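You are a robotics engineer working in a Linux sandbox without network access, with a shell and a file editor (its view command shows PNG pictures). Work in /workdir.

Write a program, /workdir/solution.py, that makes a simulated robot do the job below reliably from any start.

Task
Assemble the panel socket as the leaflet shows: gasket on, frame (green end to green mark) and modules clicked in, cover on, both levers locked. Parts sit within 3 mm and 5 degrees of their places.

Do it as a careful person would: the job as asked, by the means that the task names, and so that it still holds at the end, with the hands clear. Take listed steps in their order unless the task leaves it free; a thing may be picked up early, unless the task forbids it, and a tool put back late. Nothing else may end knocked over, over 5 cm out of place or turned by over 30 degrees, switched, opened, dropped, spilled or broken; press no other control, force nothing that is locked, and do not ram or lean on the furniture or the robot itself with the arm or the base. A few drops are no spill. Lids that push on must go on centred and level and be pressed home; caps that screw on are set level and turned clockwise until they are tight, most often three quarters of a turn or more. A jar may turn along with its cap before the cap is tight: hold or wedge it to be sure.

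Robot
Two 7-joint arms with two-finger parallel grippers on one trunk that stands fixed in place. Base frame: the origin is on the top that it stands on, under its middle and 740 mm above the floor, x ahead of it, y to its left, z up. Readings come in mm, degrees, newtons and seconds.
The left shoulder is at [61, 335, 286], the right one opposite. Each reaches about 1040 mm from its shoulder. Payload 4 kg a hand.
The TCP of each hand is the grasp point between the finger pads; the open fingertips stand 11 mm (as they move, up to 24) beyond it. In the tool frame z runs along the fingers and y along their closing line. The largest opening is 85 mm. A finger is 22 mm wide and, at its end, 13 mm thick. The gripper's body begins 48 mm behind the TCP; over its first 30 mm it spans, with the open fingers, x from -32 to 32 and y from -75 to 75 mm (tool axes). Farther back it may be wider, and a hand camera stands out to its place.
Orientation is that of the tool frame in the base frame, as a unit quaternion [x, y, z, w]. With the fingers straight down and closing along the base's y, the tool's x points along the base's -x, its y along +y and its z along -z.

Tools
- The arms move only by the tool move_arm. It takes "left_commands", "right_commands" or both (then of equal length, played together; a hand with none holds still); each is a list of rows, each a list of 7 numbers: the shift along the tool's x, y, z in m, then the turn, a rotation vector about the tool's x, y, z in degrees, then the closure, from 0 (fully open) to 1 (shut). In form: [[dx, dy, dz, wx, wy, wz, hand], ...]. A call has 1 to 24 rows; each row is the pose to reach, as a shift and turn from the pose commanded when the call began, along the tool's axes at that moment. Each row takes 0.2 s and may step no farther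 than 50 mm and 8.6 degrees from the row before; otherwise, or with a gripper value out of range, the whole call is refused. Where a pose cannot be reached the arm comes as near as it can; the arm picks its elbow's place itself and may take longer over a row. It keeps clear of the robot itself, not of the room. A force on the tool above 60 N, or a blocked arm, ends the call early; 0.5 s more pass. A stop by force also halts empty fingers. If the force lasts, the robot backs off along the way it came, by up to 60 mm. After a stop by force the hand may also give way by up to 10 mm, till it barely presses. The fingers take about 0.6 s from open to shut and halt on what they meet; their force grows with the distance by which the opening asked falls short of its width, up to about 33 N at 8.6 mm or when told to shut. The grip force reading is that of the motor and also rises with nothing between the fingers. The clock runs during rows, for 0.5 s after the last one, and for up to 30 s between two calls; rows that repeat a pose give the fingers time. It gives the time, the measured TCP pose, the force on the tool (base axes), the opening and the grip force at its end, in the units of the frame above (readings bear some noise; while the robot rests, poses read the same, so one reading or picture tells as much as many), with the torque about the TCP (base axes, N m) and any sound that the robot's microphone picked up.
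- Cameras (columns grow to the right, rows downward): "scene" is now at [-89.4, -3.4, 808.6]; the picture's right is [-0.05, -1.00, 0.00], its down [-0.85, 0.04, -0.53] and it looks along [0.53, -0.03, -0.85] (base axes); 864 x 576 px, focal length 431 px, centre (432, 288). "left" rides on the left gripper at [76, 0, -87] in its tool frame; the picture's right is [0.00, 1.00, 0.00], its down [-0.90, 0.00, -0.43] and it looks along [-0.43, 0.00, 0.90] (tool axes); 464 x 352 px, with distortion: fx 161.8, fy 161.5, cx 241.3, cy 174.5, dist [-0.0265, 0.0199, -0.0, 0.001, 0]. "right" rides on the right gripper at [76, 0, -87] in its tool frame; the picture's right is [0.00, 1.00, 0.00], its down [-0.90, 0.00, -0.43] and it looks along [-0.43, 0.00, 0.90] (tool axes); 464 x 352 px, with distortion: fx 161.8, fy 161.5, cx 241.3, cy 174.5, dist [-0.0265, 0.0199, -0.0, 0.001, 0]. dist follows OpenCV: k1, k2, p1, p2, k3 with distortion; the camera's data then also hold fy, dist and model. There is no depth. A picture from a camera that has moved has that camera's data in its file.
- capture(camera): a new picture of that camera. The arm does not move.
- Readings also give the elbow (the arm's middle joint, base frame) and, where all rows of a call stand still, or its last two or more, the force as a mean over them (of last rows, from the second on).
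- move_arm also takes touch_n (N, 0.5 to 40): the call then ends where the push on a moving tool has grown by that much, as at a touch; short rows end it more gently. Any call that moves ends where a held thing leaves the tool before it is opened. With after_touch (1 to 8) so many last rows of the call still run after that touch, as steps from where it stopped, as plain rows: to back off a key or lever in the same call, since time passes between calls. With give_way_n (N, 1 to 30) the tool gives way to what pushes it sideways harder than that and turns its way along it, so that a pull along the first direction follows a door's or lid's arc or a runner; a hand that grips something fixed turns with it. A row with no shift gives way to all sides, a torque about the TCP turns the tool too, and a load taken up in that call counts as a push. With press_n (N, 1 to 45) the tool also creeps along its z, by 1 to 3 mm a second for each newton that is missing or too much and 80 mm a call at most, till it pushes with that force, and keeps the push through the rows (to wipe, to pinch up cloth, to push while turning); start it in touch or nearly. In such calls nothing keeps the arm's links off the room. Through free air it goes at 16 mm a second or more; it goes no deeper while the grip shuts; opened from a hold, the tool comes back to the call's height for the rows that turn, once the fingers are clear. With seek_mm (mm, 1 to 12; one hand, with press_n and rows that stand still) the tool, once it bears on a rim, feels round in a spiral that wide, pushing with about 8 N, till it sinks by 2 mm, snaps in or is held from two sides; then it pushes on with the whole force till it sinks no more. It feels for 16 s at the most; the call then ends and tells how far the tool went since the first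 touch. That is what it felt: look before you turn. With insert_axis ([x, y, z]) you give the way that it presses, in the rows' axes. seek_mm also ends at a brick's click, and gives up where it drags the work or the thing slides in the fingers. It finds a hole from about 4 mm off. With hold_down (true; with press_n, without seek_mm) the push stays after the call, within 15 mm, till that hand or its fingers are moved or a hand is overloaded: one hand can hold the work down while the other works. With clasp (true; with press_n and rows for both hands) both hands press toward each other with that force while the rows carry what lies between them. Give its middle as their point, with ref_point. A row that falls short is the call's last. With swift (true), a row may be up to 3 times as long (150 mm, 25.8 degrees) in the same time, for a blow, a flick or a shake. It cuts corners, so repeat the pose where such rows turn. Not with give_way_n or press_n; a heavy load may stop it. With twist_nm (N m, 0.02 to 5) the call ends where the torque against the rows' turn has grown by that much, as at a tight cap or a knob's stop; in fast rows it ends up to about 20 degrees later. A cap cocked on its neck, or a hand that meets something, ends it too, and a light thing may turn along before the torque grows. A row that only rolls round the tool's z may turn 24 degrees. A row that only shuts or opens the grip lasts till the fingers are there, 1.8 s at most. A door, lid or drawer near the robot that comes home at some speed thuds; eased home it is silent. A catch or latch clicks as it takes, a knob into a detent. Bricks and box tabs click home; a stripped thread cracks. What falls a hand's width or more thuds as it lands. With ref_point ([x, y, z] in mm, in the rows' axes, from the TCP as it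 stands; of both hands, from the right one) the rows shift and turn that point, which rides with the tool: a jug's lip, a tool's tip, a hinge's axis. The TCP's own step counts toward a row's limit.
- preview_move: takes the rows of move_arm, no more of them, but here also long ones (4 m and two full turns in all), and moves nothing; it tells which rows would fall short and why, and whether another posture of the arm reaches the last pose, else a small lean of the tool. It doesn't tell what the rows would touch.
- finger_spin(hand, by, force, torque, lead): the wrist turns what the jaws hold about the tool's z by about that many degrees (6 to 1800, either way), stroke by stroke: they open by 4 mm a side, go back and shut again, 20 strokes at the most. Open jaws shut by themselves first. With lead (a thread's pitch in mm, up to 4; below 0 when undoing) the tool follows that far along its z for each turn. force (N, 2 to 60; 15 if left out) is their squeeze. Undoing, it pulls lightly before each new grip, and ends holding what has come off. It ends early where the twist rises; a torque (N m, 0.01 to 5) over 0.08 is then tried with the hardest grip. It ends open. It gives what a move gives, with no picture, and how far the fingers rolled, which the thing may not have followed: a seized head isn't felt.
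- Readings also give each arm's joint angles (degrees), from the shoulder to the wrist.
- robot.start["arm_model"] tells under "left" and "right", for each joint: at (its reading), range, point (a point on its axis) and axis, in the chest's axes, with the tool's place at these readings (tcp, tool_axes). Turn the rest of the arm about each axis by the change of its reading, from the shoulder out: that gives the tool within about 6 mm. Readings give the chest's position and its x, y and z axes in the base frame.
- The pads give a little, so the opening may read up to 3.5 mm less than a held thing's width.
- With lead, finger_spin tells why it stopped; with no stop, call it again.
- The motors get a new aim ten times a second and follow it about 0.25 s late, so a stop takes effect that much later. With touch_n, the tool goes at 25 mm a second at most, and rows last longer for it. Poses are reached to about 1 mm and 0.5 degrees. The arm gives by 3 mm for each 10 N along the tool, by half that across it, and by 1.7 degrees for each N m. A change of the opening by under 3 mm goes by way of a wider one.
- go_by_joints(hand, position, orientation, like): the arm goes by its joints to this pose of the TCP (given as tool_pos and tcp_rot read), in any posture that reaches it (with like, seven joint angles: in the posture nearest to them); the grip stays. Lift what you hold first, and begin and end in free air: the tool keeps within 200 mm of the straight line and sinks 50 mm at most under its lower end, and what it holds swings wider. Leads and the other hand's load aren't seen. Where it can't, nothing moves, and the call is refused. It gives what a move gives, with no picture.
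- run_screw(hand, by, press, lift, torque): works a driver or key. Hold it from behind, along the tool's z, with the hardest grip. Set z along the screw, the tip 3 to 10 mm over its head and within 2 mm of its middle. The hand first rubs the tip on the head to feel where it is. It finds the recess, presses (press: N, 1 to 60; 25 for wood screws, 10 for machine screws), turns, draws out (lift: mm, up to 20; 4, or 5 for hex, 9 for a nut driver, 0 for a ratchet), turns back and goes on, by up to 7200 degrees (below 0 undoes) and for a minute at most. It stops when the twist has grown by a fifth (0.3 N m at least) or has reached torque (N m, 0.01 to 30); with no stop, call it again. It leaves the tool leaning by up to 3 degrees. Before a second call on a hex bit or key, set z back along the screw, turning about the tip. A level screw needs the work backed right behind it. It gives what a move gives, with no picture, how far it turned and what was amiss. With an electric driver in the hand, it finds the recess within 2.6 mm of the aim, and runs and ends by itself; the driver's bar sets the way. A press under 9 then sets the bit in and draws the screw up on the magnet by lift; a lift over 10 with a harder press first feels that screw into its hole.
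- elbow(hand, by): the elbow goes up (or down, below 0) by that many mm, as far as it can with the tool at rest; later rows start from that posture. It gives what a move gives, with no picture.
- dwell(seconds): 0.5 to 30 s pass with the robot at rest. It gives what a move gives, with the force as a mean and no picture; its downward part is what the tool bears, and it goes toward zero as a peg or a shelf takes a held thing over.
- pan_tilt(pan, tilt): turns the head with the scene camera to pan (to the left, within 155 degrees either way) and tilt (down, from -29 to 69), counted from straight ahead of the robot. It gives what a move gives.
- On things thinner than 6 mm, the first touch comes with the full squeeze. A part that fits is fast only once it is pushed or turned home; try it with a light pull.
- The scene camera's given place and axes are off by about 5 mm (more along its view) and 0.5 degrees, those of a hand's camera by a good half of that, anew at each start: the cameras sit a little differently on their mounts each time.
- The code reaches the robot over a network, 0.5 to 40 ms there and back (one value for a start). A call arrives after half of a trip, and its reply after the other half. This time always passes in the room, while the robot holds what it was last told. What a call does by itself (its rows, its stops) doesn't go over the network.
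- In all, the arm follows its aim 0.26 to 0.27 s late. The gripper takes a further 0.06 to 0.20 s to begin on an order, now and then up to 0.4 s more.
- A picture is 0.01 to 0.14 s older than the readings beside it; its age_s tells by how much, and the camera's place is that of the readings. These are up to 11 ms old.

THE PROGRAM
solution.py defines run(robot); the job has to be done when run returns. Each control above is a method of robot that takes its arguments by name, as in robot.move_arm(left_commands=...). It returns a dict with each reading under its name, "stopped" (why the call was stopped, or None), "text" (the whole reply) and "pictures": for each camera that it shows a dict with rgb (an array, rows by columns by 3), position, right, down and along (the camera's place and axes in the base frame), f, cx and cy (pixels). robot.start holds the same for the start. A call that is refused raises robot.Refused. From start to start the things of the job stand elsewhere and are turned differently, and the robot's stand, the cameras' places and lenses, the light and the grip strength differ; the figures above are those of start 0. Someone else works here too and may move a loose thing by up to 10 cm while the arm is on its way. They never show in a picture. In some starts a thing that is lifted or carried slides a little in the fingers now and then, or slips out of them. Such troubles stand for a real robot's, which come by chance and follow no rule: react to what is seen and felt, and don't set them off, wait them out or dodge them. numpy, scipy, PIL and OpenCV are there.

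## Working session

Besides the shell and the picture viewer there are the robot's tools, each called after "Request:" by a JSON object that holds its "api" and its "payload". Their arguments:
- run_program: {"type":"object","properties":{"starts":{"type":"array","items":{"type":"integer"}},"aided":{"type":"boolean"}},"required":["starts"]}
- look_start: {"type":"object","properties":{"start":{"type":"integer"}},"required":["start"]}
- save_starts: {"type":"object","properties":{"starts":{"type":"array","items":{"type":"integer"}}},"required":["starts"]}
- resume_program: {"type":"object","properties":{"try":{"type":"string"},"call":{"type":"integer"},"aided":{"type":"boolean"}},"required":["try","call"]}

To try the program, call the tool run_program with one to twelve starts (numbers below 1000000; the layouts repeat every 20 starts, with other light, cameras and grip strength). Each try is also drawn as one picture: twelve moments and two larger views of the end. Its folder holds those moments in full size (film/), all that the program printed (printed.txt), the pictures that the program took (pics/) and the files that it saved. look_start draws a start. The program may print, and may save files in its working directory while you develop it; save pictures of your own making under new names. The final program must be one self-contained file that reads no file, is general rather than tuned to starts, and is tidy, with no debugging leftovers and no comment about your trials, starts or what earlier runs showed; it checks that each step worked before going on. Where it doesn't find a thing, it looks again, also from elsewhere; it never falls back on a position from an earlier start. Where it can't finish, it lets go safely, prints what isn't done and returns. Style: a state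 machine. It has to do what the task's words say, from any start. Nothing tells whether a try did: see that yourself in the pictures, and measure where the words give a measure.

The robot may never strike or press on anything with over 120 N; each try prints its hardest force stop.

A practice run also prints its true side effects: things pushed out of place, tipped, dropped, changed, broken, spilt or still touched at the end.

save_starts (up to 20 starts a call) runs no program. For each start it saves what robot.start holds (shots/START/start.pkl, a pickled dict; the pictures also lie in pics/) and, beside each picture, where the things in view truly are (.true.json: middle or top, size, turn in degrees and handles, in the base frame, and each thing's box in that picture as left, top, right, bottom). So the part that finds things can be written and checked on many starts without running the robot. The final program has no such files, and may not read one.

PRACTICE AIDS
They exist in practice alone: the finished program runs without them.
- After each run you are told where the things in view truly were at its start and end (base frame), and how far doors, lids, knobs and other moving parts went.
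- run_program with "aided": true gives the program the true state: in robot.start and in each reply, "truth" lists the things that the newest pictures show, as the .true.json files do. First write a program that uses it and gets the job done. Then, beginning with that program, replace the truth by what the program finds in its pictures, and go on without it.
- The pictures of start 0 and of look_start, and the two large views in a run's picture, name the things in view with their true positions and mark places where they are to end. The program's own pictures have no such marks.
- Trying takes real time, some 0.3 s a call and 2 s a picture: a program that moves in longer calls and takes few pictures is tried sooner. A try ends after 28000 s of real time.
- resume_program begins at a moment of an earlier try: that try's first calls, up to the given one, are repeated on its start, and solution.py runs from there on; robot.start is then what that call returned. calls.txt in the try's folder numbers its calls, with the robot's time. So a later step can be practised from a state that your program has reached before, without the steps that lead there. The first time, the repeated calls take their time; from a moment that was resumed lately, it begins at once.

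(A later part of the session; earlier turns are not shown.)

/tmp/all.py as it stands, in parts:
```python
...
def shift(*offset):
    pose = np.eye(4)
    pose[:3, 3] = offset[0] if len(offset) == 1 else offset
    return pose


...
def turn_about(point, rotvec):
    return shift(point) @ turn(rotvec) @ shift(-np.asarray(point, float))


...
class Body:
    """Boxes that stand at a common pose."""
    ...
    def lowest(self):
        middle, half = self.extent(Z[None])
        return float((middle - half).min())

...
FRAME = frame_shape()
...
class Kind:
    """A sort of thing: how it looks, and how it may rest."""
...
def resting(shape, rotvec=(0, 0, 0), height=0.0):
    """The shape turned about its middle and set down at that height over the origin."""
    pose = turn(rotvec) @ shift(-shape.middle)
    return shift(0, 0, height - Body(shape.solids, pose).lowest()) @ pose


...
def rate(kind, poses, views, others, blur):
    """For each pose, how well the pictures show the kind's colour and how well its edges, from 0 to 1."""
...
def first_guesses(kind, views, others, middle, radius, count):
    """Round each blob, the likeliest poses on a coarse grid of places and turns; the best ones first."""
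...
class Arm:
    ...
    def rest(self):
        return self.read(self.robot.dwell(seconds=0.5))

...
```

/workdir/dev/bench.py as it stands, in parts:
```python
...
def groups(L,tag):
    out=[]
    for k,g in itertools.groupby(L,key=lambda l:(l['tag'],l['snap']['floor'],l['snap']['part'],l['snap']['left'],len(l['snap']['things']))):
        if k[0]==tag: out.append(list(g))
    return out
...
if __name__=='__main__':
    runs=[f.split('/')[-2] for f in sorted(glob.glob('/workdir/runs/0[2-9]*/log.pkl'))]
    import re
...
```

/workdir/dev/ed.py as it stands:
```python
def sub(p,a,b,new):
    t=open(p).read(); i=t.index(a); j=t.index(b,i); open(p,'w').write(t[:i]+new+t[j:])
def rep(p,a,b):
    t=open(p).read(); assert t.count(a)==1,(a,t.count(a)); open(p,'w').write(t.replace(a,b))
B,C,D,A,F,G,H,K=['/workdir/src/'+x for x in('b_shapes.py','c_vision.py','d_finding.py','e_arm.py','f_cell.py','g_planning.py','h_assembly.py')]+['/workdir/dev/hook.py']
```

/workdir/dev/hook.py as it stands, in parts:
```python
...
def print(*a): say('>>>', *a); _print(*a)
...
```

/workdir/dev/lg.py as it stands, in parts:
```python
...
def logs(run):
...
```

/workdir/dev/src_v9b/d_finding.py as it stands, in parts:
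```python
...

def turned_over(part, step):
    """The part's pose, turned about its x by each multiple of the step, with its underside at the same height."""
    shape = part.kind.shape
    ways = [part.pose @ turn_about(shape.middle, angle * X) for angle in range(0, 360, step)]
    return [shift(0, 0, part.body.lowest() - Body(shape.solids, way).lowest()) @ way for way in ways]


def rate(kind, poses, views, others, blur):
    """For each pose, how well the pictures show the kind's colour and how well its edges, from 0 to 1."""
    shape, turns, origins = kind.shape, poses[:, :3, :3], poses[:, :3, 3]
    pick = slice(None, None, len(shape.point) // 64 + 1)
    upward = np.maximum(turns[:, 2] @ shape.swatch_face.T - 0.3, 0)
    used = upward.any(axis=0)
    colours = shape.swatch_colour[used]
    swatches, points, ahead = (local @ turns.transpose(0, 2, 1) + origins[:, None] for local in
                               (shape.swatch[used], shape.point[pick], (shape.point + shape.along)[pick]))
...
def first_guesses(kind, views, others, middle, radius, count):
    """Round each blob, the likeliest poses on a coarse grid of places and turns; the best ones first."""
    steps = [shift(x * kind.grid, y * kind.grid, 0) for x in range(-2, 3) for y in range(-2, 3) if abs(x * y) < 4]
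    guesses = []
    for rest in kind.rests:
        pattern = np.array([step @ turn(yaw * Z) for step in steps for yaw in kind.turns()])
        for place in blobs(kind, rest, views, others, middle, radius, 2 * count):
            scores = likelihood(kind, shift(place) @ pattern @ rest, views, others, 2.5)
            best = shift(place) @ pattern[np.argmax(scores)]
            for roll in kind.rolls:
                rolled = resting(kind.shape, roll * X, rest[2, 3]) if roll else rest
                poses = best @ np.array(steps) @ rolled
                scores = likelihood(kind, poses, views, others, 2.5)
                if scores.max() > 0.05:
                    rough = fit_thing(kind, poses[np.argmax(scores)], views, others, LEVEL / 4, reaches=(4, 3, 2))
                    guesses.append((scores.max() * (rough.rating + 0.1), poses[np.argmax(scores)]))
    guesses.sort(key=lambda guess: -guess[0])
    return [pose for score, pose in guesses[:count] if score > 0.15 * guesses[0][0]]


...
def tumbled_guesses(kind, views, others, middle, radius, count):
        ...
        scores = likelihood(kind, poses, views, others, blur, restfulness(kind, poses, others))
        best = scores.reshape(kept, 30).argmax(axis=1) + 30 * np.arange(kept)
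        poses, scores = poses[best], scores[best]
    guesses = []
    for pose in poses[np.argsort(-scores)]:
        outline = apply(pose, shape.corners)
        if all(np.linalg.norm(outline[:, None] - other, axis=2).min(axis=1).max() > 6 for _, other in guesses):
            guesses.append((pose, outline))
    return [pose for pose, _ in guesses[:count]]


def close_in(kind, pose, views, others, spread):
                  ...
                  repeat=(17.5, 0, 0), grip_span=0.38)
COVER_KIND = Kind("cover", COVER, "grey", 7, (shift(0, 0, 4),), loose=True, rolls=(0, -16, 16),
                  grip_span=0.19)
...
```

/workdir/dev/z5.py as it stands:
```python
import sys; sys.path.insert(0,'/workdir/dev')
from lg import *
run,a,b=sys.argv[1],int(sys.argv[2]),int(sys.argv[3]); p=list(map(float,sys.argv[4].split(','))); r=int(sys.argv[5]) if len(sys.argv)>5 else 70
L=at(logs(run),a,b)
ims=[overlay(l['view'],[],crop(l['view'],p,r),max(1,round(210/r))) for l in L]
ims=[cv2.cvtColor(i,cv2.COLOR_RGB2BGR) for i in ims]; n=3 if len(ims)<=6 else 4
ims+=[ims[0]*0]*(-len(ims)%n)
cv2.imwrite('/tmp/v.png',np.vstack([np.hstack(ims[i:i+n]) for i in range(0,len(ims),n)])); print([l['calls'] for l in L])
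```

Request:
{"api": "run_program", "payload": {"starts": [70,72,74,76,77,78], "aided": true}}

```text
start 70: the program ran to its end; ended at 3318 s after 1771 calls; force stops 0; side effects: none; picture: runs/033_start70/film.png
truly, at the start (base frame, mm): gasket middle [711.0, 138.0, 17.0], turned 67.0 degrees; socket cover middle [522.0, 90.0, 21.0], turned 176.0 degrees; module frame middle [668.0, 266.0, 14.0], turned -157.0 degrees; orange power module middle [345.0, 39.0, 17.0], turned 108.0 degrees; white signal module middle [292.0, -41.0, 17.0], turned 32.0 degrees; blue air module middle [151.0, 12.0, 17.0], turned 33.0 degrees; white signal module middle [584.0, -66.0, 17.0], turned -86.0 degrees; purple data module middle [373.0, -157.0, 20.0], turned 112.0 degrees; yellow brake module middle [235.0, -304.0, 17.0], turned 41.0 degrees; left locking lever middle [408.0, -87.0, 52.0], turned to 45.0 degrees (shut 0.0, open 45.0); leaflet middle [317.0, 264.0, 133.0], turned 56.0 degrees; right locking lever middle [511.0, 16.0, 52.0], turned to 45.0 degrees (shut 0.0, open 45.0); module stand middle [265.0, -168.0, 6.0], turned 45.0 degrees
truly, at the end (base frame, mm): socket cover middle [460.0, -36.0, 88.0], turned 45.0 degrees
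truly, parts that move: left locking lever turns from 0 (shut) to 45 (open) degrees: 45 at the start, -0 to 45 on the way, 0 at the end; right locking lever turns from 0 (shut) to 45 (open) degrees: 45 at the start, -0 to 45 on the way, -0 at the end
grasp: the frame didn't come free
insert: dropped
insert: dropped
look: the white module is no longer where it was
approach: there is no way to take the white module
insert: dropped
look: the white module is no longer where it was
approach: there is no way to take the white module
look: the white module is no longer where it was
insert: dropped
insert: dropped
search: the purple module isn't found
grasp: the yellow module has left the fingers
insert: dropped
The socket is assembled.
troubles 8 moves 0 cpu960 426 MB

start 72: the program ran to its end; ended at 1990 s after 1171 calls; force stops 0; side effects: none; picture: runs/033_start72/film.png
truly, at the start (base frame, mm): gasket middle [720.0, 114.0, 17.0], turned 39.0 degrees; socket cover middle [640.0, 339.0, 23.0], turned 15.0 degrees; module frame middle [668.0, 181.0, 25.0], turned 39.0 degrees; orange power module middle [259.0, -25.0, 17.0], turned -64.0 degrees; white signal module middle [466.0, 189.0, 17.0], turned 128.0 degrees; blue air module middle [396.0, -225.0, 17.0], turned -148.0 degrees; white signal module middle [231.0, -87.0, 17.0], turned -164.0 degrees; purple data module middle [416.0, -32.0, 17.0], turned -126.0 degrees; yellow brake module middle [489.0, 111.0, 17.0], turned 177.0 degrees; left locking lever middle [478.0, -17.0, 52.0], turned to 45.0 degrees (shut 0.0, open 45.0); leaflet middle [319.0, 321.0, 133.0], turned 50.0 degrees; module stand middle [343.0, -110.0, 6.0], turned 45.0 degrees; right locking lever middle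 [582.0, 87.0, 52.0], turned to 45.0 degrees (shut 0.0, open 45.0); ribbed parts board middle [667.0, 180.0, 7.0], turned 39.0 degrees
truly, at the end (base frame, mm): socket cover middle [531.0, 35.0, 88.0], turned 45.0 degrees
truly, parts that move: left locking lever turns from 0 (shut) to 45 (open) degrees: 45 at the start, -0 to 45 on the way, -0 at the end; right locking lever turns from 0 (shut) to 45 (open) degrees: 45 at the start, -0 to 45 on the way, 0 at the end
insert: dropped
insert: dropped
insert: dropped
insert: dropped
insert: dropped
search: the white module isn't found
insert: dropped
press: the cover doesn't go home
press: the cover doesn't go home
The socket is assembled.
troubles 3 moves 0 cpu600 413 MB

start 74: the program ran to its end; ended at 2379 s after 1406 calls; force stops 0; side effects: none; picture: runs/033_start74/film.png
truly, at the start (base frame, mm): gasket middle [376.0, 149.0, 17.0], turned 139.0 degrees; socket cover middle [249.0, 78.0, 33.0], turned -82.0 degrees; module frame middle [433.0, -51.0, 18.0], turned -66.0 degrees; orange power module middle [358.0, -123.0, 17.0], turned -144.0 degrees; white signal module middle [496.0, -190.0, 17.0], turned 140.0 degrees; blue air module middle [519.0, -238.0, 17.0], turned -172.0 degrees; white signal module middle [522.0, -139.0, 17.0], turned 104.0 degrees; purple data module middle [603.0, -108.0, 17.0], turned -80.0 degrees; yellow brake module middle [578.0, -159.0, 17.0], turned -143.0 degrees; right locking lever middle [478.0, 16.0, 52.0], turned to 45.0 degrees (shut 0.0, open 45.0); ribbed parts board middle [320.0, 85.0, 7.0], turned 139.0 degrees; left locking lever middle [582.0, -87.0, 52.0], turned to 45.0 degrees (shut 0.0, open 45.0); leaflet middle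 [219.0, -209.0, 133.0], turned 130.0 degrees
truly, at the end (base frame, mm): socket cover middle [530.0, -35.0, 88.0], turned -45.0 degrees
truly, parts that move: right locking lever turns from 0 (shut) to 45 (open) degrees: 45 at the start, -0 to 45 on the way, 0 at the end; left locking lever turns from 0 (shut) to 45 (open) degrees: 45 at the start, -0 to 45 on the way, -0 at the end
insert: dropped
insert: dropped
insert: dropped
insert: dropped
insert: dropped
insert: dropped
insert: dropped
insert: dropped
The socket is assembled.
troubles 0 moves 0 cpu537 414 MB

start 76: the program ran to its end; ended at 1158 s after 693 calls; force stops 0; side effects: none; picture: runs/033_start76/film.png
truly, at the start (base frame, mm): gasket middle [381.0, 133.0, 17.0], turned 133.0 degrees; socket cover middle [453.0, -60.0, 27.0], turned 126.0 degrees; module frame middle [282.0, 119.0, 22.0], turned -23.0 degrees; orange power module middle [446.0, -225.0, 17.0], turned 30.0 degrees; white signal module middle [550.0, -154.0, 17.0], turned -52.0 degrees; blue air module middle [761.0, -299.0, 17.0], turned -96.0 degrees; white signal module middle [546.0, 100.0, 17.0], turned 54.0 degrees; purple data module middle [412.0, -190.0, 17.0], turned -70.0 degrees; yellow brake module middle [705.0, -112.0, 17.0], turned 7.0 degrees; leaflet middle [305.0, -314.0, 133.0], turned 135.0 degrees; left locking lever middle [582.0, -87.0, 52.0], turned to 45.0 degrees (shut 0.0, open 45.0); right locking lever middle [478.0, 16.0, 52.0], turned to 45.0 degrees (shut 0.0, open 45.0); module stand middle [675.0, -223.0, 6.0], turned 135.0 degrees; ribbed parts board middle [319.0, 75.0, 7.0], turned 133.0 degrees
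truly, at the end (base frame, mm): gasket middle [531.0, -35.0, 65.0], turned -45.0 degrees; socket cover middle [530.0, -35.0, 88.0], turned -45.0 degrees; module frame middle [529.0, -34.0, 75.0], turned 135.0 degrees; orange power module middle [562.0, -66.0, 84.0], turned -45.0 degrees; white signal module middle [524.0, -29.0, 84.0], turned -45.0 degrees; purple data module middle [512.0, -17.0, 84.0], turned -45.0 degrees; yellow brake module middle [499.0, -4.0, 84.0], turned -45.0 degrees
truly, parts that move: left locking lever turns from 0 (shut) to 45 (open) degrees: 45 at the start, -0 to 45 on the way, -0 at the end; right locking lever turns from 0 (shut) to 45 (open) degrees: 45 at the start, -0 to 45 on the way, -0 at the end
insert: dropped
insert: dropped
insert: dropped
The socket is assembled.
troubles 0 moves 0 cpu264 407 MB

start 77: the program ran to its end; ended at 1826 s after 1032 calls; force stops 0; side effects: none; picture: runs/033_start77/film.png
truly, at the start (base frame, mm): gasket middle [357.0, 193.0, 17.0], turned 137.0 degrees; socket cover middle [382.0, -37.0, 21.0], turned -110.0 degrees; module frame middle [266.0, 173.0, 23.0], turned 150.0 degrees; orange power module middle [545.0, -386.0, 17.0], turned -66.0 degrees; white signal module middle [658.0, -28.0, 17.0], turned 30.0 degrees; blue air module middle [733.0, -324.0, 17.0], turned 53.0 degrees; white signal module middle [598.0, 21.0, 17.0], turned -24.0 degrees; purple data module middle [534.0, -292.0, 17.0], turned 117.0 degrees; yellow brake module middle [438.0, -148.0, 17.0], turned -176.0 degrees; left locking lever middle [582.0, -87.0, 52.0], turned to 45.0 degrees (shut 0.0, open 45.0); leaflet middle [222.0, -239.0, 133.0], turned 134.0 degrees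; right locking lever middle [478.0, 16.0, 52.0], turned to 45.0 degrees (shut 0.0, open 45.0); ribbed parts board middle [299.0, 131.0, 7.0], turned 137.0 degrees; module stand middle [675.0, -223.0, 6.0], turned 135.0 degrees
truly, at the end (base frame, mm): gasket middle [530.0, -35.0, 65.0], turned -45.0 degrees; socket cover middle [382.0, -37.0, 21.0], turned -110.0 degrees; module frame middle [377.0, 89.0, 15.0], turned -155.0 degrees; orange power module middle [545.0, -386.0, 17.0], turned -66.0 degrees; white signal module middle [658.0, -28.0, 17.0], turned 30.0 degrees; blue air module middle [733.0, -324.0, 17.0], turned 53.0 degrees; white signal module middle [598.0, 21.0, 17.0], turned -24.0 degrees; purple data module middle [534.0, -292.0, 17.0], turned 117.0 degrees; yellow brake module middle [438.0, -148.0, 17.0], turned -176.0 degrees
truly, parts that move: left locking lever turns from 0 (shut) to 45 (open) degrees: 45 at the start, 45 to 45 on the way, 45 at the end; right locking lever turns from 0 (shut) to 45 (open) degrees: 45 at the start, 45 to 45 on the way, 45 at the end
insert: dropped
grasp: the fingers didn't close on the gasket
grasp: the fingers didn't close on the gasket
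grasp: the gasket isn't under the hand
insert: dropped
search: the frame isn't found
search: the frame isn't found
orient: the frame's green end doesn't show
look: the frame is no longer where it was
search: the frame isn't found
search: the frame isn't found
search: the frame isn't found
search: the frame isn't found
search: the frame isn't found
search: the frame isn't found
Not done: frame, orange module, white module, blue module, white module, purple module, yellow module, cover, lever at the green end, lever at the plain end
troubles 13 moves 0 cpu820 410 MB

start 78: the program ran to its end; ended at 1199 s after 646 calls; force stops 0; side effects: none; picture: runs/033_start78/film.png
truly, at the start (base frame, mm): gasket middle [278.0, 213.0, 17.0], turned 141.0 degrees; socket cover middle [298.0, -6.0, 21.0], turned 14.0 degrees; module frame middle [172.0, 115.0, 22.0], turned -121.0 degrees; orange power module middle [361.0, -74.0, 17.0], turned 114.0 degrees; white signal module middle [753.0, -202.0, 17.0], turned 118.0 degrees; blue air module middle [361.0, -129.0, 17.0], turned 128.0 degrees; white signal module middle [461.0, -76.0, 17.0], turned 133.0 degrees; purple data module middle [517.0, -78.0, 17.0], turned -148.0 degrees; yellow brake module middle [553.0, -22.0, 17.0], turned 40.0 degrees; right locking lever middle [408.0, 87.0, 52.0], turned to 45.0 degrees (shut 0.0, open 45.0); left locking lever middle [511.0, -17.0, 52.0], turned to 45.0 degrees (shut 0.0, open 45.0); leaflet middle [227.0, -240.0, 133.0], turned 132.0 degrees; module stand middle [605.0, -152.0, 6.0], turned 135.0 degrees; ribbed parts board middle [224.0, 147.0, 7.0], turned 141.0 degrees
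truly, at the end (base frame, mm): gasket middle [459.0, 36.0, 65.0], turned 135.0 degrees; socket cover middle [298.0, -6.0, 21.0], turned 14.0 degrees; module frame middle [243.0, 76.0, 20.0], turned -105.0 degrees; orange power module middle [361.0, -74.0, 17.0], turned 114.0 degrees; white signal module middle [753.0, -202.0, 17.0], turned 118.0 degrees; blue air module middle [361.0, -129.0, 17.0], turned 128.0 degrees; white signal module middle [461.0, -76.0, 17.0], turned 133.0 degrees; purple data module middle [517.0, -78.0, 17.0], turned -148.0 degrees; yellow brake module middle [553.0, -22.0, 17.0], turned 40.0 degrees; connector hood middle [494.0, -719.0, 28.0], turned 140.0 degrees
truly, parts that move: right locking lever turns from 0 (shut) to 45 (open) degrees: 45 at the start, 45 to 45 on the way, 45 at the end; left locking lever turns from 0 (shut) to 45 (open) degrees: 45 at the start, 45 to 45 on the way, 45 at the end
insert: dropped
insert: dropped
search: the frame isn't found
search: the frame isn't found
search: the frame isn't found
search: the frame isn't found
search: the frame isn't found
search: the frame isn't found
Not done: frame, orange module, white module, blue module, white module, purple module, yellow module, cover, lever at the green end, lever at the plain end
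troubles 6 moves 0 cpu547 430 MB
```

```bash
cd /workdir/runs; for r in 77 78; do grep -v "holes\|elbow\|preview\|recover\|CHOOSE" 033_start$r/dev.txt | sed -n '/DROP frame/,$p' | cut -c1-170 | head -32; echo; done
```

```text
[332 544s] DROP frame 5 13 [184.  22.  86.]
[334 546s] >>> insert: dropped
[366 595s]     found 0.55 t83 err[160.2 -71.1 135.9] tilt174 | 0.19 t95 err[ 56.6 -91.5  90.5] tilt174 | 0.18 t95 err[ 92.5 -90.4 134.9] tilt174
[380 639s]     found 0.21 t90 err[163.3 -87.1 106.4] tilt174 | 0.07 t0 err[ 188.3 -102.6    8. ] tilt174
[394 663s]     found 0.09 t90 err[ 47.  -97.9  89.9] tilt174
[408 677s]     found 0.14 t90 err[ 66.2 -99.9 118.4] tilt174 | 0.00 t0 err[104.7 -76.4   7. ] tilt174
[408 677s] >>> search: the frame isn't found
[444 731s]     found 0.34 t11 err[ 325.9 -268.2   24.2] tilt174 | 0.32 t116 err[ 115.8 -106.8  114. ] tilt174 | 0.21 t8 err[ 192.1 -101.5   10.1] tilt174
[457 776s]     found 0.24 t3 err[ 325.1 -286.2   10.3] tilt174
[472 801s]     found 0.21 t102 err[ 117.3 -105.5  119.1] tilt174 | 0.04 t0 err[ 95.5 -73.1   7. ] tilt174 | 0.01 t0 err[ 122.7 -150.9   -3.8] tilt174
[487 824s]     found 0.06 t3 err[193.5 -99.6  13.6] tilt174
[487 824s] >>> search: the frame isn't found
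[519 876s]     found 0.20 t103 err[  46.2 -107.4   83.4] tilt174 | 0.12 t77 err[  68.1 -117.6   67.4] tilt174 | 0.11 t0 err[181.2 -89.8   7. ] tilt174
[531 918s]     found 0.11 t90 err[  46.  -105.1   77.3] tilt174
[545 934s]     found 0.40 t88 err[ 54.9 -98.7  52.1] tilt174 | 0.00 t0 err[ 116.6 -122.1   12. ] tilt174
[545 934s]    search -> ORIENT 
[564 962s] >>> orient: the frame's green end doesn't show
[581 988s]     found 0.18 t100 err[ 50.8 -87.8  45. ] tilt174 | 0.02 t17 err[ 4.9 -6.1 -2.5] tilt174
[581 988s] >>> look: the frame is no longer where it was
[617 1054s]     found 0.09 t106 err[127.8 -83.4 127.2] tilt174 | 0.07 t0 err[180.6 -95.   -4. ] tilt174 | 0.04 t180 err[  74.6 -169.2   -4. ] tilt174
[629 1097s]     found 0.27 t107 err[118.2 -90.3 150.5] tilt174
[641 1110s]     found 0.04 t5 err[ 186.5 -100.7    6.1] tilt174
[641 1110s] >>> search: the frame isn't found
[675 1161s]     found 0.46 t88 err[124.  -27.4 139.5] tilt174 | 0.32 t18 err[ 337.7 -275.9   41.4] tilt174 | 0.18 t6 err[ 191.7 -100.7   10.4] tilt174
[689 1205s]     found 0.08 t86 err[106.1 -37.1 130.4] tilt174
[703 1220s]     found 0.24 t0 err[ 330.5 -283.3    8. ] tilt174
[716 1242s]     found 0.06 t0 err[191.3 -97.6  12. ] tilt174
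[716 1242s] >>> search: the frame isn't found
[747 1296s]     found 0.24 t109 err[117.6 -99.  113.1] tilt174 | 0.18 t180 err[181.7 -85.9  75. ] tilt174 | 0.15 t6 err[171.5 -81.9   6.8] tilt174
[761 1340s]     found 0.16 t105 err[116.1 -83.3 117.2] tilt174 | 0.03 t0 err[ 93.5 -69.2  -4. ] tilt174
[775 1360s]     found 0.13 t4 err[174.3 -82.1  11.9] tilt174 | 0.12 t180 err[181.6 -73.4  75. ] tilt174
[793 1393s]     found 0.06 t3 err[188.4 -95.9   8.8] tilt174

[215 384s] DROP frame 2 20 [246. 136. 101.]
[217 386s] >>> insert: dropped
[247 436s]     found 0.23 t78 err[146.5 -53.6 102.9] tilt165 | 0.15 t83 err[106.2  11.5  78.6] tilt165 | 0.13 t86 err[ 16.7 -49.2  29.6] tilt165
[259 479s]     found 0.09 t87 err[144.2 -45.6 120.6] tilt165 | 0.00 t0 err[167.2 -41.8   7. ] tilt165
[273 500s]     found 0.13 t93 err[130.1   6.3  82.6] tilt165
[285 514s]     found 0.05 t90 err[ 40.6 -70.9  36.5] tilt165 | 0.03 t68 err[ 19.5 -48.7  24.8] tilt165
[285 514s] >>> search: the frame isn't found
[316 560s]     found 0.50 t117 err[182.4 -16.5 120.5] tilt165 | 0.29 t9 err[ 388.6 -185.2   16.6] tilt165 | 0.27 t79 err[248.2   9.1 104.2] tilt165
[329 604s]     found 0.19 t107 err[179.2  -8.8 126.1] tilt165 | 0.02 t4 err[ 226.7 -103.     2.1] tilt165
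[342 625s]     found 0.19 t0 err[ 385.  -198.4    3. ] tilt165
[354 644s]     found 0.11 t93 err[259.4   2.2  89.5] tilt165 | 0.09 t0 err[245.2  -6.8   7. ] tilt165
[354 644s] >>> search: the frame isn't found
[389 706s]     found 0.27 t94 err[ 26.4 -53.4  34.2] tilt165 | 0.17 t104 err[188.1 -14.7  98.7] tilt165 | 0.14 t72 err[136.3  23.7  35.4] tilt165
[403 751s]     found 0.18 t99 err[ 38.1 -56.8  52.5] tilt165 | 0.00 t90 err[ 66.1 -54.7  -1.7] tilt165
[415 768s]     found 0.22 t105 err[180.1   3.9 100.8] tilt165
[427 784s]     found 0.04 t71 err[140.3  18.1   6.4] tilt165 | 0.00 t0 err[177.4   6.4   2. ] tilt165
[427 784s] >>> search: the frame isn't found
[460 837s]     found 0.27 t105 err[183.5  18.  120.2] tilt165 | 0.24 t153 err[104.3 -48.  114.8] tilt165 | 0.18 t0 err[182.3 -68.   53. ] tilt165
[472 881s]     found 0.08 t92 err[178.4  33.5 125.6] tilt165
[486 895s]     found 0.14 t141 err[107.2 -40.3 120.6] tilt165
[498 908s]     found 0.04 t0 err[195.4 -77.8  64. ] tilt165 | 0.03 t0 err[190.8 -75.5   2. ] tilt165
[498 908s] >>> search: the frame isn't found
[531 970s]     found 0.23 t82 err[215.5  17.8  50.6] tilt165 | 0.23 t91 err[122.5  19.2 127.3] tilt165 | 0.17 t90 err[135.6 -60.3  78.3] tilt165
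[543 1013s]     found 0.16 t99 err[230.4  36.1  77.5] tilt165
[555 1027s]     found 0.06 t90 err[125.1  19.5  60.8] tilt165
[567 1040s]     found 0.10 t71 err[138.1 -55.3  50.1] tilt165
[567 1040s] >>> search: the frame isn't found
[603 1096s]     found 0.19 t91 err[179.7 -48.8  91.1] tilt165 | 0.18 t3 err[ 385.2 -199.     0.6] tilt165 | 0.12 t0 err[ 333.8 -253.7   -3. ] tilt165
[616 1141s]     found 0.09 t76 err[157.  -52.8 136.7] tilt165 | 0.02 t0 err[ 222.2 -103.7   27. ] tilt165 | 0.01 t0 err[189.2 -71.6   2. ] tilt165
[628 1159s]     found 0.14 t0 err[ 385.8 -198.9    3. ] tilt165
[641 1179s]     found 0.12 t11 err[ 332.5 -253.1    1. ] tilt165
[641 1179s] >>> search: the frame isn't found
```

```bash
cd /workdir/dev; python3 z5.py 033_start77 340 366 377,89,15 70; cp /tmp/v.png /tmp/va.png; python3 z5.py 033_start78 220 247 243,76,20 70; python3 -c "
import cv2,numpy as np
a=cv2.imread('/tmp/va.png');b=cv2.imread('/tmp/v.png');cv2.imwrite('/tmp/v.png',np.vstack([a,b]))"
```

```text
[348, 352, 357, 362, 366]
[230, 234, 238, 243, 247]
```

View /tmp/v.png

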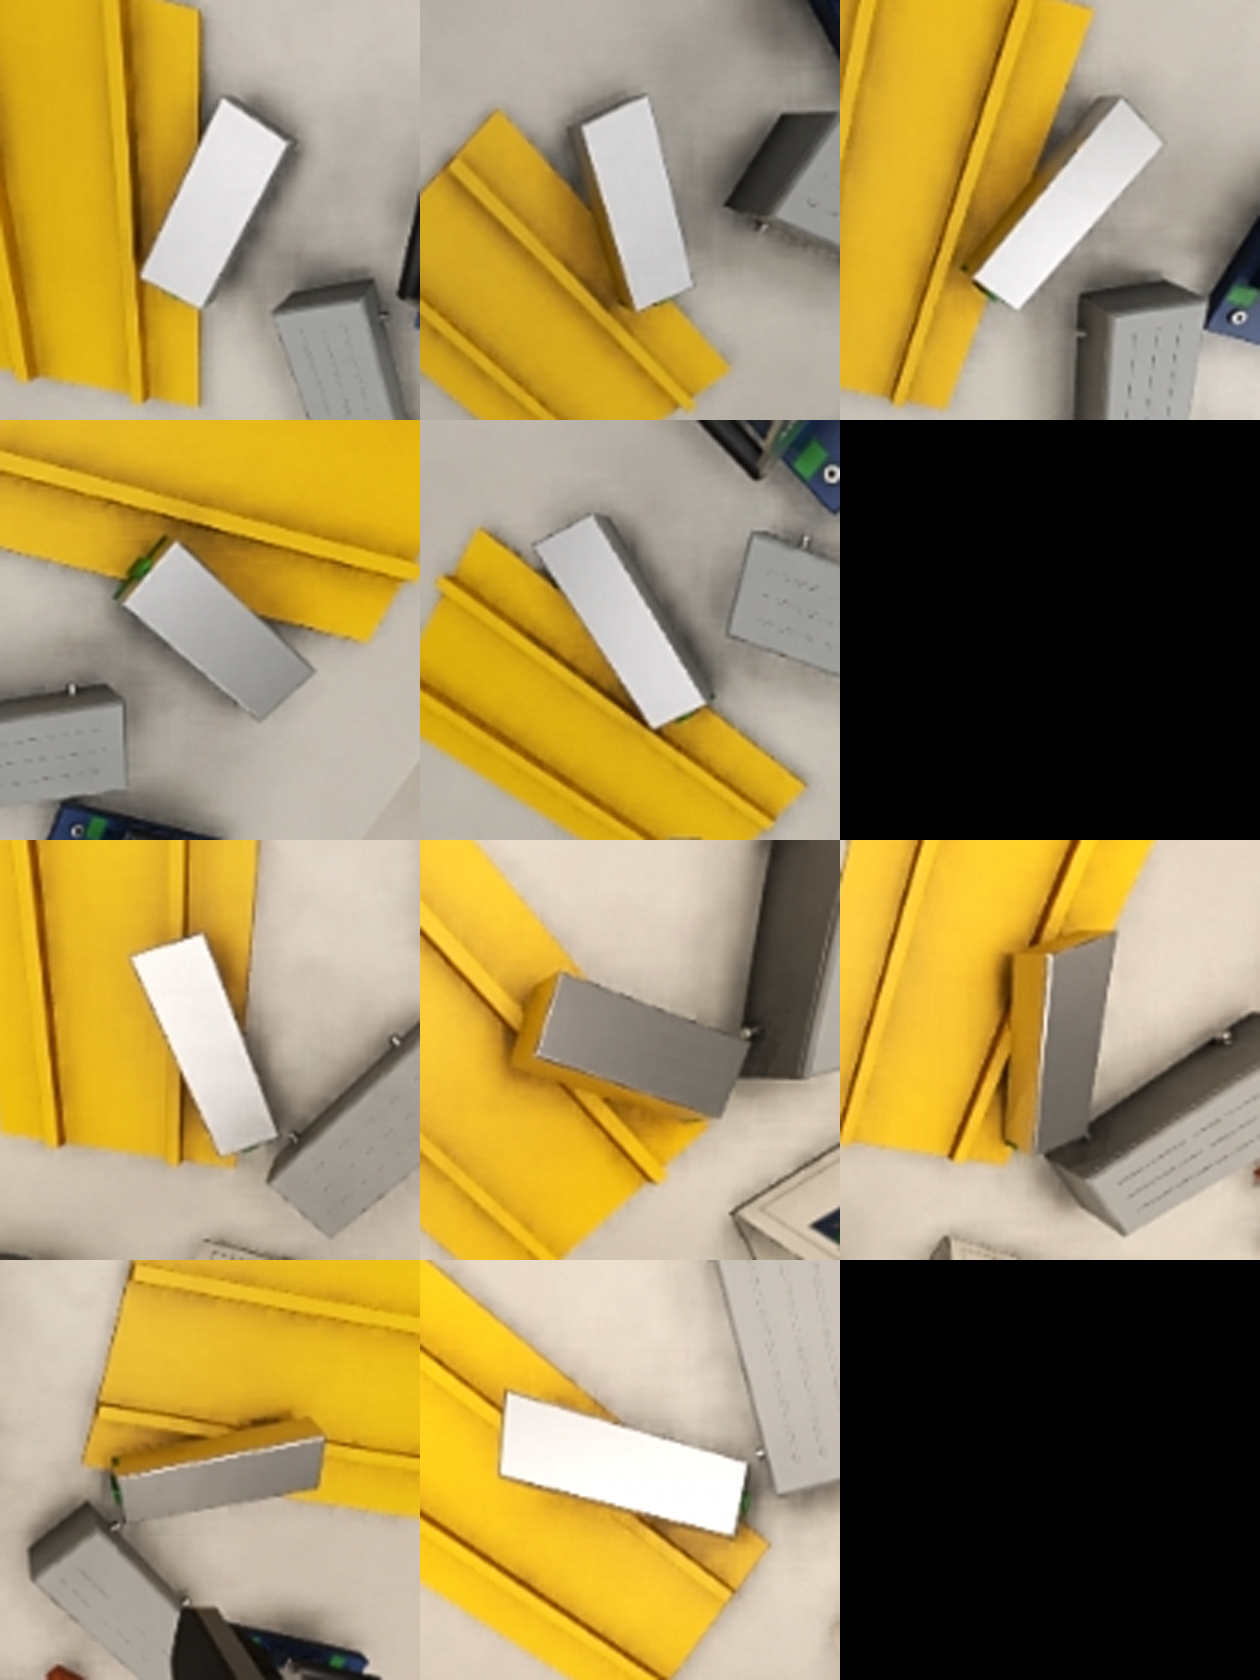

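```bash
cd /workdir/dev; export OMP_NUM_THREADS=1; cp -r ../src src_v9c; python3 - <<'E'
from ed import *
sub(D,'def turned_over(part, step):','def rate(','''def rolled(shape, pose, angle):
    """The pose, turned about the shape's x, with its underside at the same height."""
    way = pose @ turn_about(shape.middle, angle * X)
    return shift(0, 0, Body(shape.solids, pose).lowest() - Body(shape.solids, way).lowest()) @ way


def turned_over(part, step):
    return [rolled(part.kind.shape, part.pose, angle) for angle in range(0, 360, step)]


''')
rep(D,'''                rolled = resting(kind.shape, roll * X, rest[2, 3]) if roll else rest
                poses = best @ np.array(steps) @ rolled
''','''                poses = best @ np.array(steps) @ rolled(kind.shape, rest, roll)
''')
rep(D,'''COVER_KIND = Kind(''','''FALLEN_FRAME_KINDS = [Kind("frame", FRAME, "metal", 6, (resting(FRAME, angle * X, 4),), loose=True, rolls=(0, -20, 20),
                           full_turn=180 if angle == 180 else 360) for angle in (90, 180, 270)]
COVER_KIND = Kind(''')
rep(D,'''    return [pose for pose, _ in guesses[:count]]

''','''    plain_side_up = [pose for fallen in FALLEN_FRAME_KINDS if shape is FRAME
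                     for pose in first_guesses(fallen, views, others, middle, radius, 4)]
    return [pose for pose, _ in guesses[:count]] + plain_side_up

''')
E
sed -i "s#runs/0\[2-9\]\*/log.pkl#runs/0[2-9]*/log.pkl#" bench.py; time KIND=frame CALLS=202,181,182,183,184,185,186,187,348,230,423,300,301,302,303,304 timeout 570 python3 bench.py search '033_start7[78]|032_start75'; python3 - <<'E'
from bench import *
for r in ['032_start75','033_start77','033_start78','031_start68','031_start70']:
    print(r,[(G[0]['calls'],len(G)) for G in groups(logs(r),'search') if G[0]['snap']['floor']>100 and G[0]['snap']['left']==8])
E
```

```text
 ? start77 348   frame z15 35+43s 0.74 d4.5 t177/174 | 0.49 d233.3 t90/174
   start78 230   frame z20 26+35s 0.69 d1.7 t163/165 | 0.37 d196.9 t83/165
032_start75 [(179, 5), (249, 6), (318, 5), (369, 6), (440, 5), (599, 5)]
033_start77 [(348, 5), (420, 6), (500, 5), (592, 5), (652, 6), (728, 5), (804, 6), (885, 5), (961, 6)]
033_start78 [(230, 5), (296, 6), (366, 5), (436, 6), (511, 5), (577, 6)]
031_start68 [(168, 5), (241, 5)]
031_start70 [(198, 5)]
real	1m43.003s
user	2m8.474s
sys	1m2.423s
```

```bash
cd /workdir; ls; ls dev src; wc -l src/*.py solution.py; cat dev/build.sh; ls runs | tail -8
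```

```text
__pycache__
dev
pics
runs
shots
solution.py
src
start0
dev:
ba.py
bench.py
both.sh
build.sh
c1.py
cal.pkl
cal0.py
cal1.py
dbg.py
drop.py
e1.py
e2.py
e3.py
e4.py
ed.py
hook.py
j1.py
j2.py
j3.py
j4.py
lg.py
lib0.py
m2.py
mc.py
meas.py
off.py
ov.py
ov0.png
ov1.png
ov2.png
ov3.png
ov4.png
p1.py
recal.py
res.py
resume.py
sheet.py
show.py
src_v5a
src_v6a
src_v7a
src_v7b
src_v7c
src_v8a
src_v9a
src_v9b
src_v9c
t1.py
t10.py
t2.py
t3.py
t4.py
t5.py
t6.py
t7.py
t8.py
t9.py
tab.py
table.py
truth.py
u1.py
u10.py
u11.py
u12.py
u13.py
u14.py
u15.py
u16.py
u17.py
u18.py
u2.py
u3.py
u4.py
u5.py
u6.py
u7.py
u8.py
u9.py
v.png
v2.png
v3.png
ver.py
w1.py
w2.py
w3.py
w4.py
w5.py
w6.py
x1.py
x2.py
x3.py
x4.py
x5.py
y1.py
y2.py
y3.py
y4.py
y5.py
y6.py
z1.py
z2.py
z3.py
z4.py
z5.py
z6.py

src:
0_header.py
a_geometry.py
b_shapes.py
c_vision.py
d_finding.py
e_arm.py
f_cell.py
g_planning.py
h_assembly.py
     6 src/0_header.py
   138 src/a_geometry.py
   198 src/b_shapes.py
   270 src/c_vision.py
   398 src/d_finding.py
   180 src/e_arm.py
   175 src/f_cell.py
   243 src/g_planning.py
   525 src/h_assembly.py
  2268 solution.py
  4401 total
#!/bin/bash
cd /workdir; cat src/*.py "$@" > solution.py; python3 -m py_compile solution.py
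032_start74
032_start75
033_start70
033_start72
033_start74
033_start76
033_start77
033_start78
```

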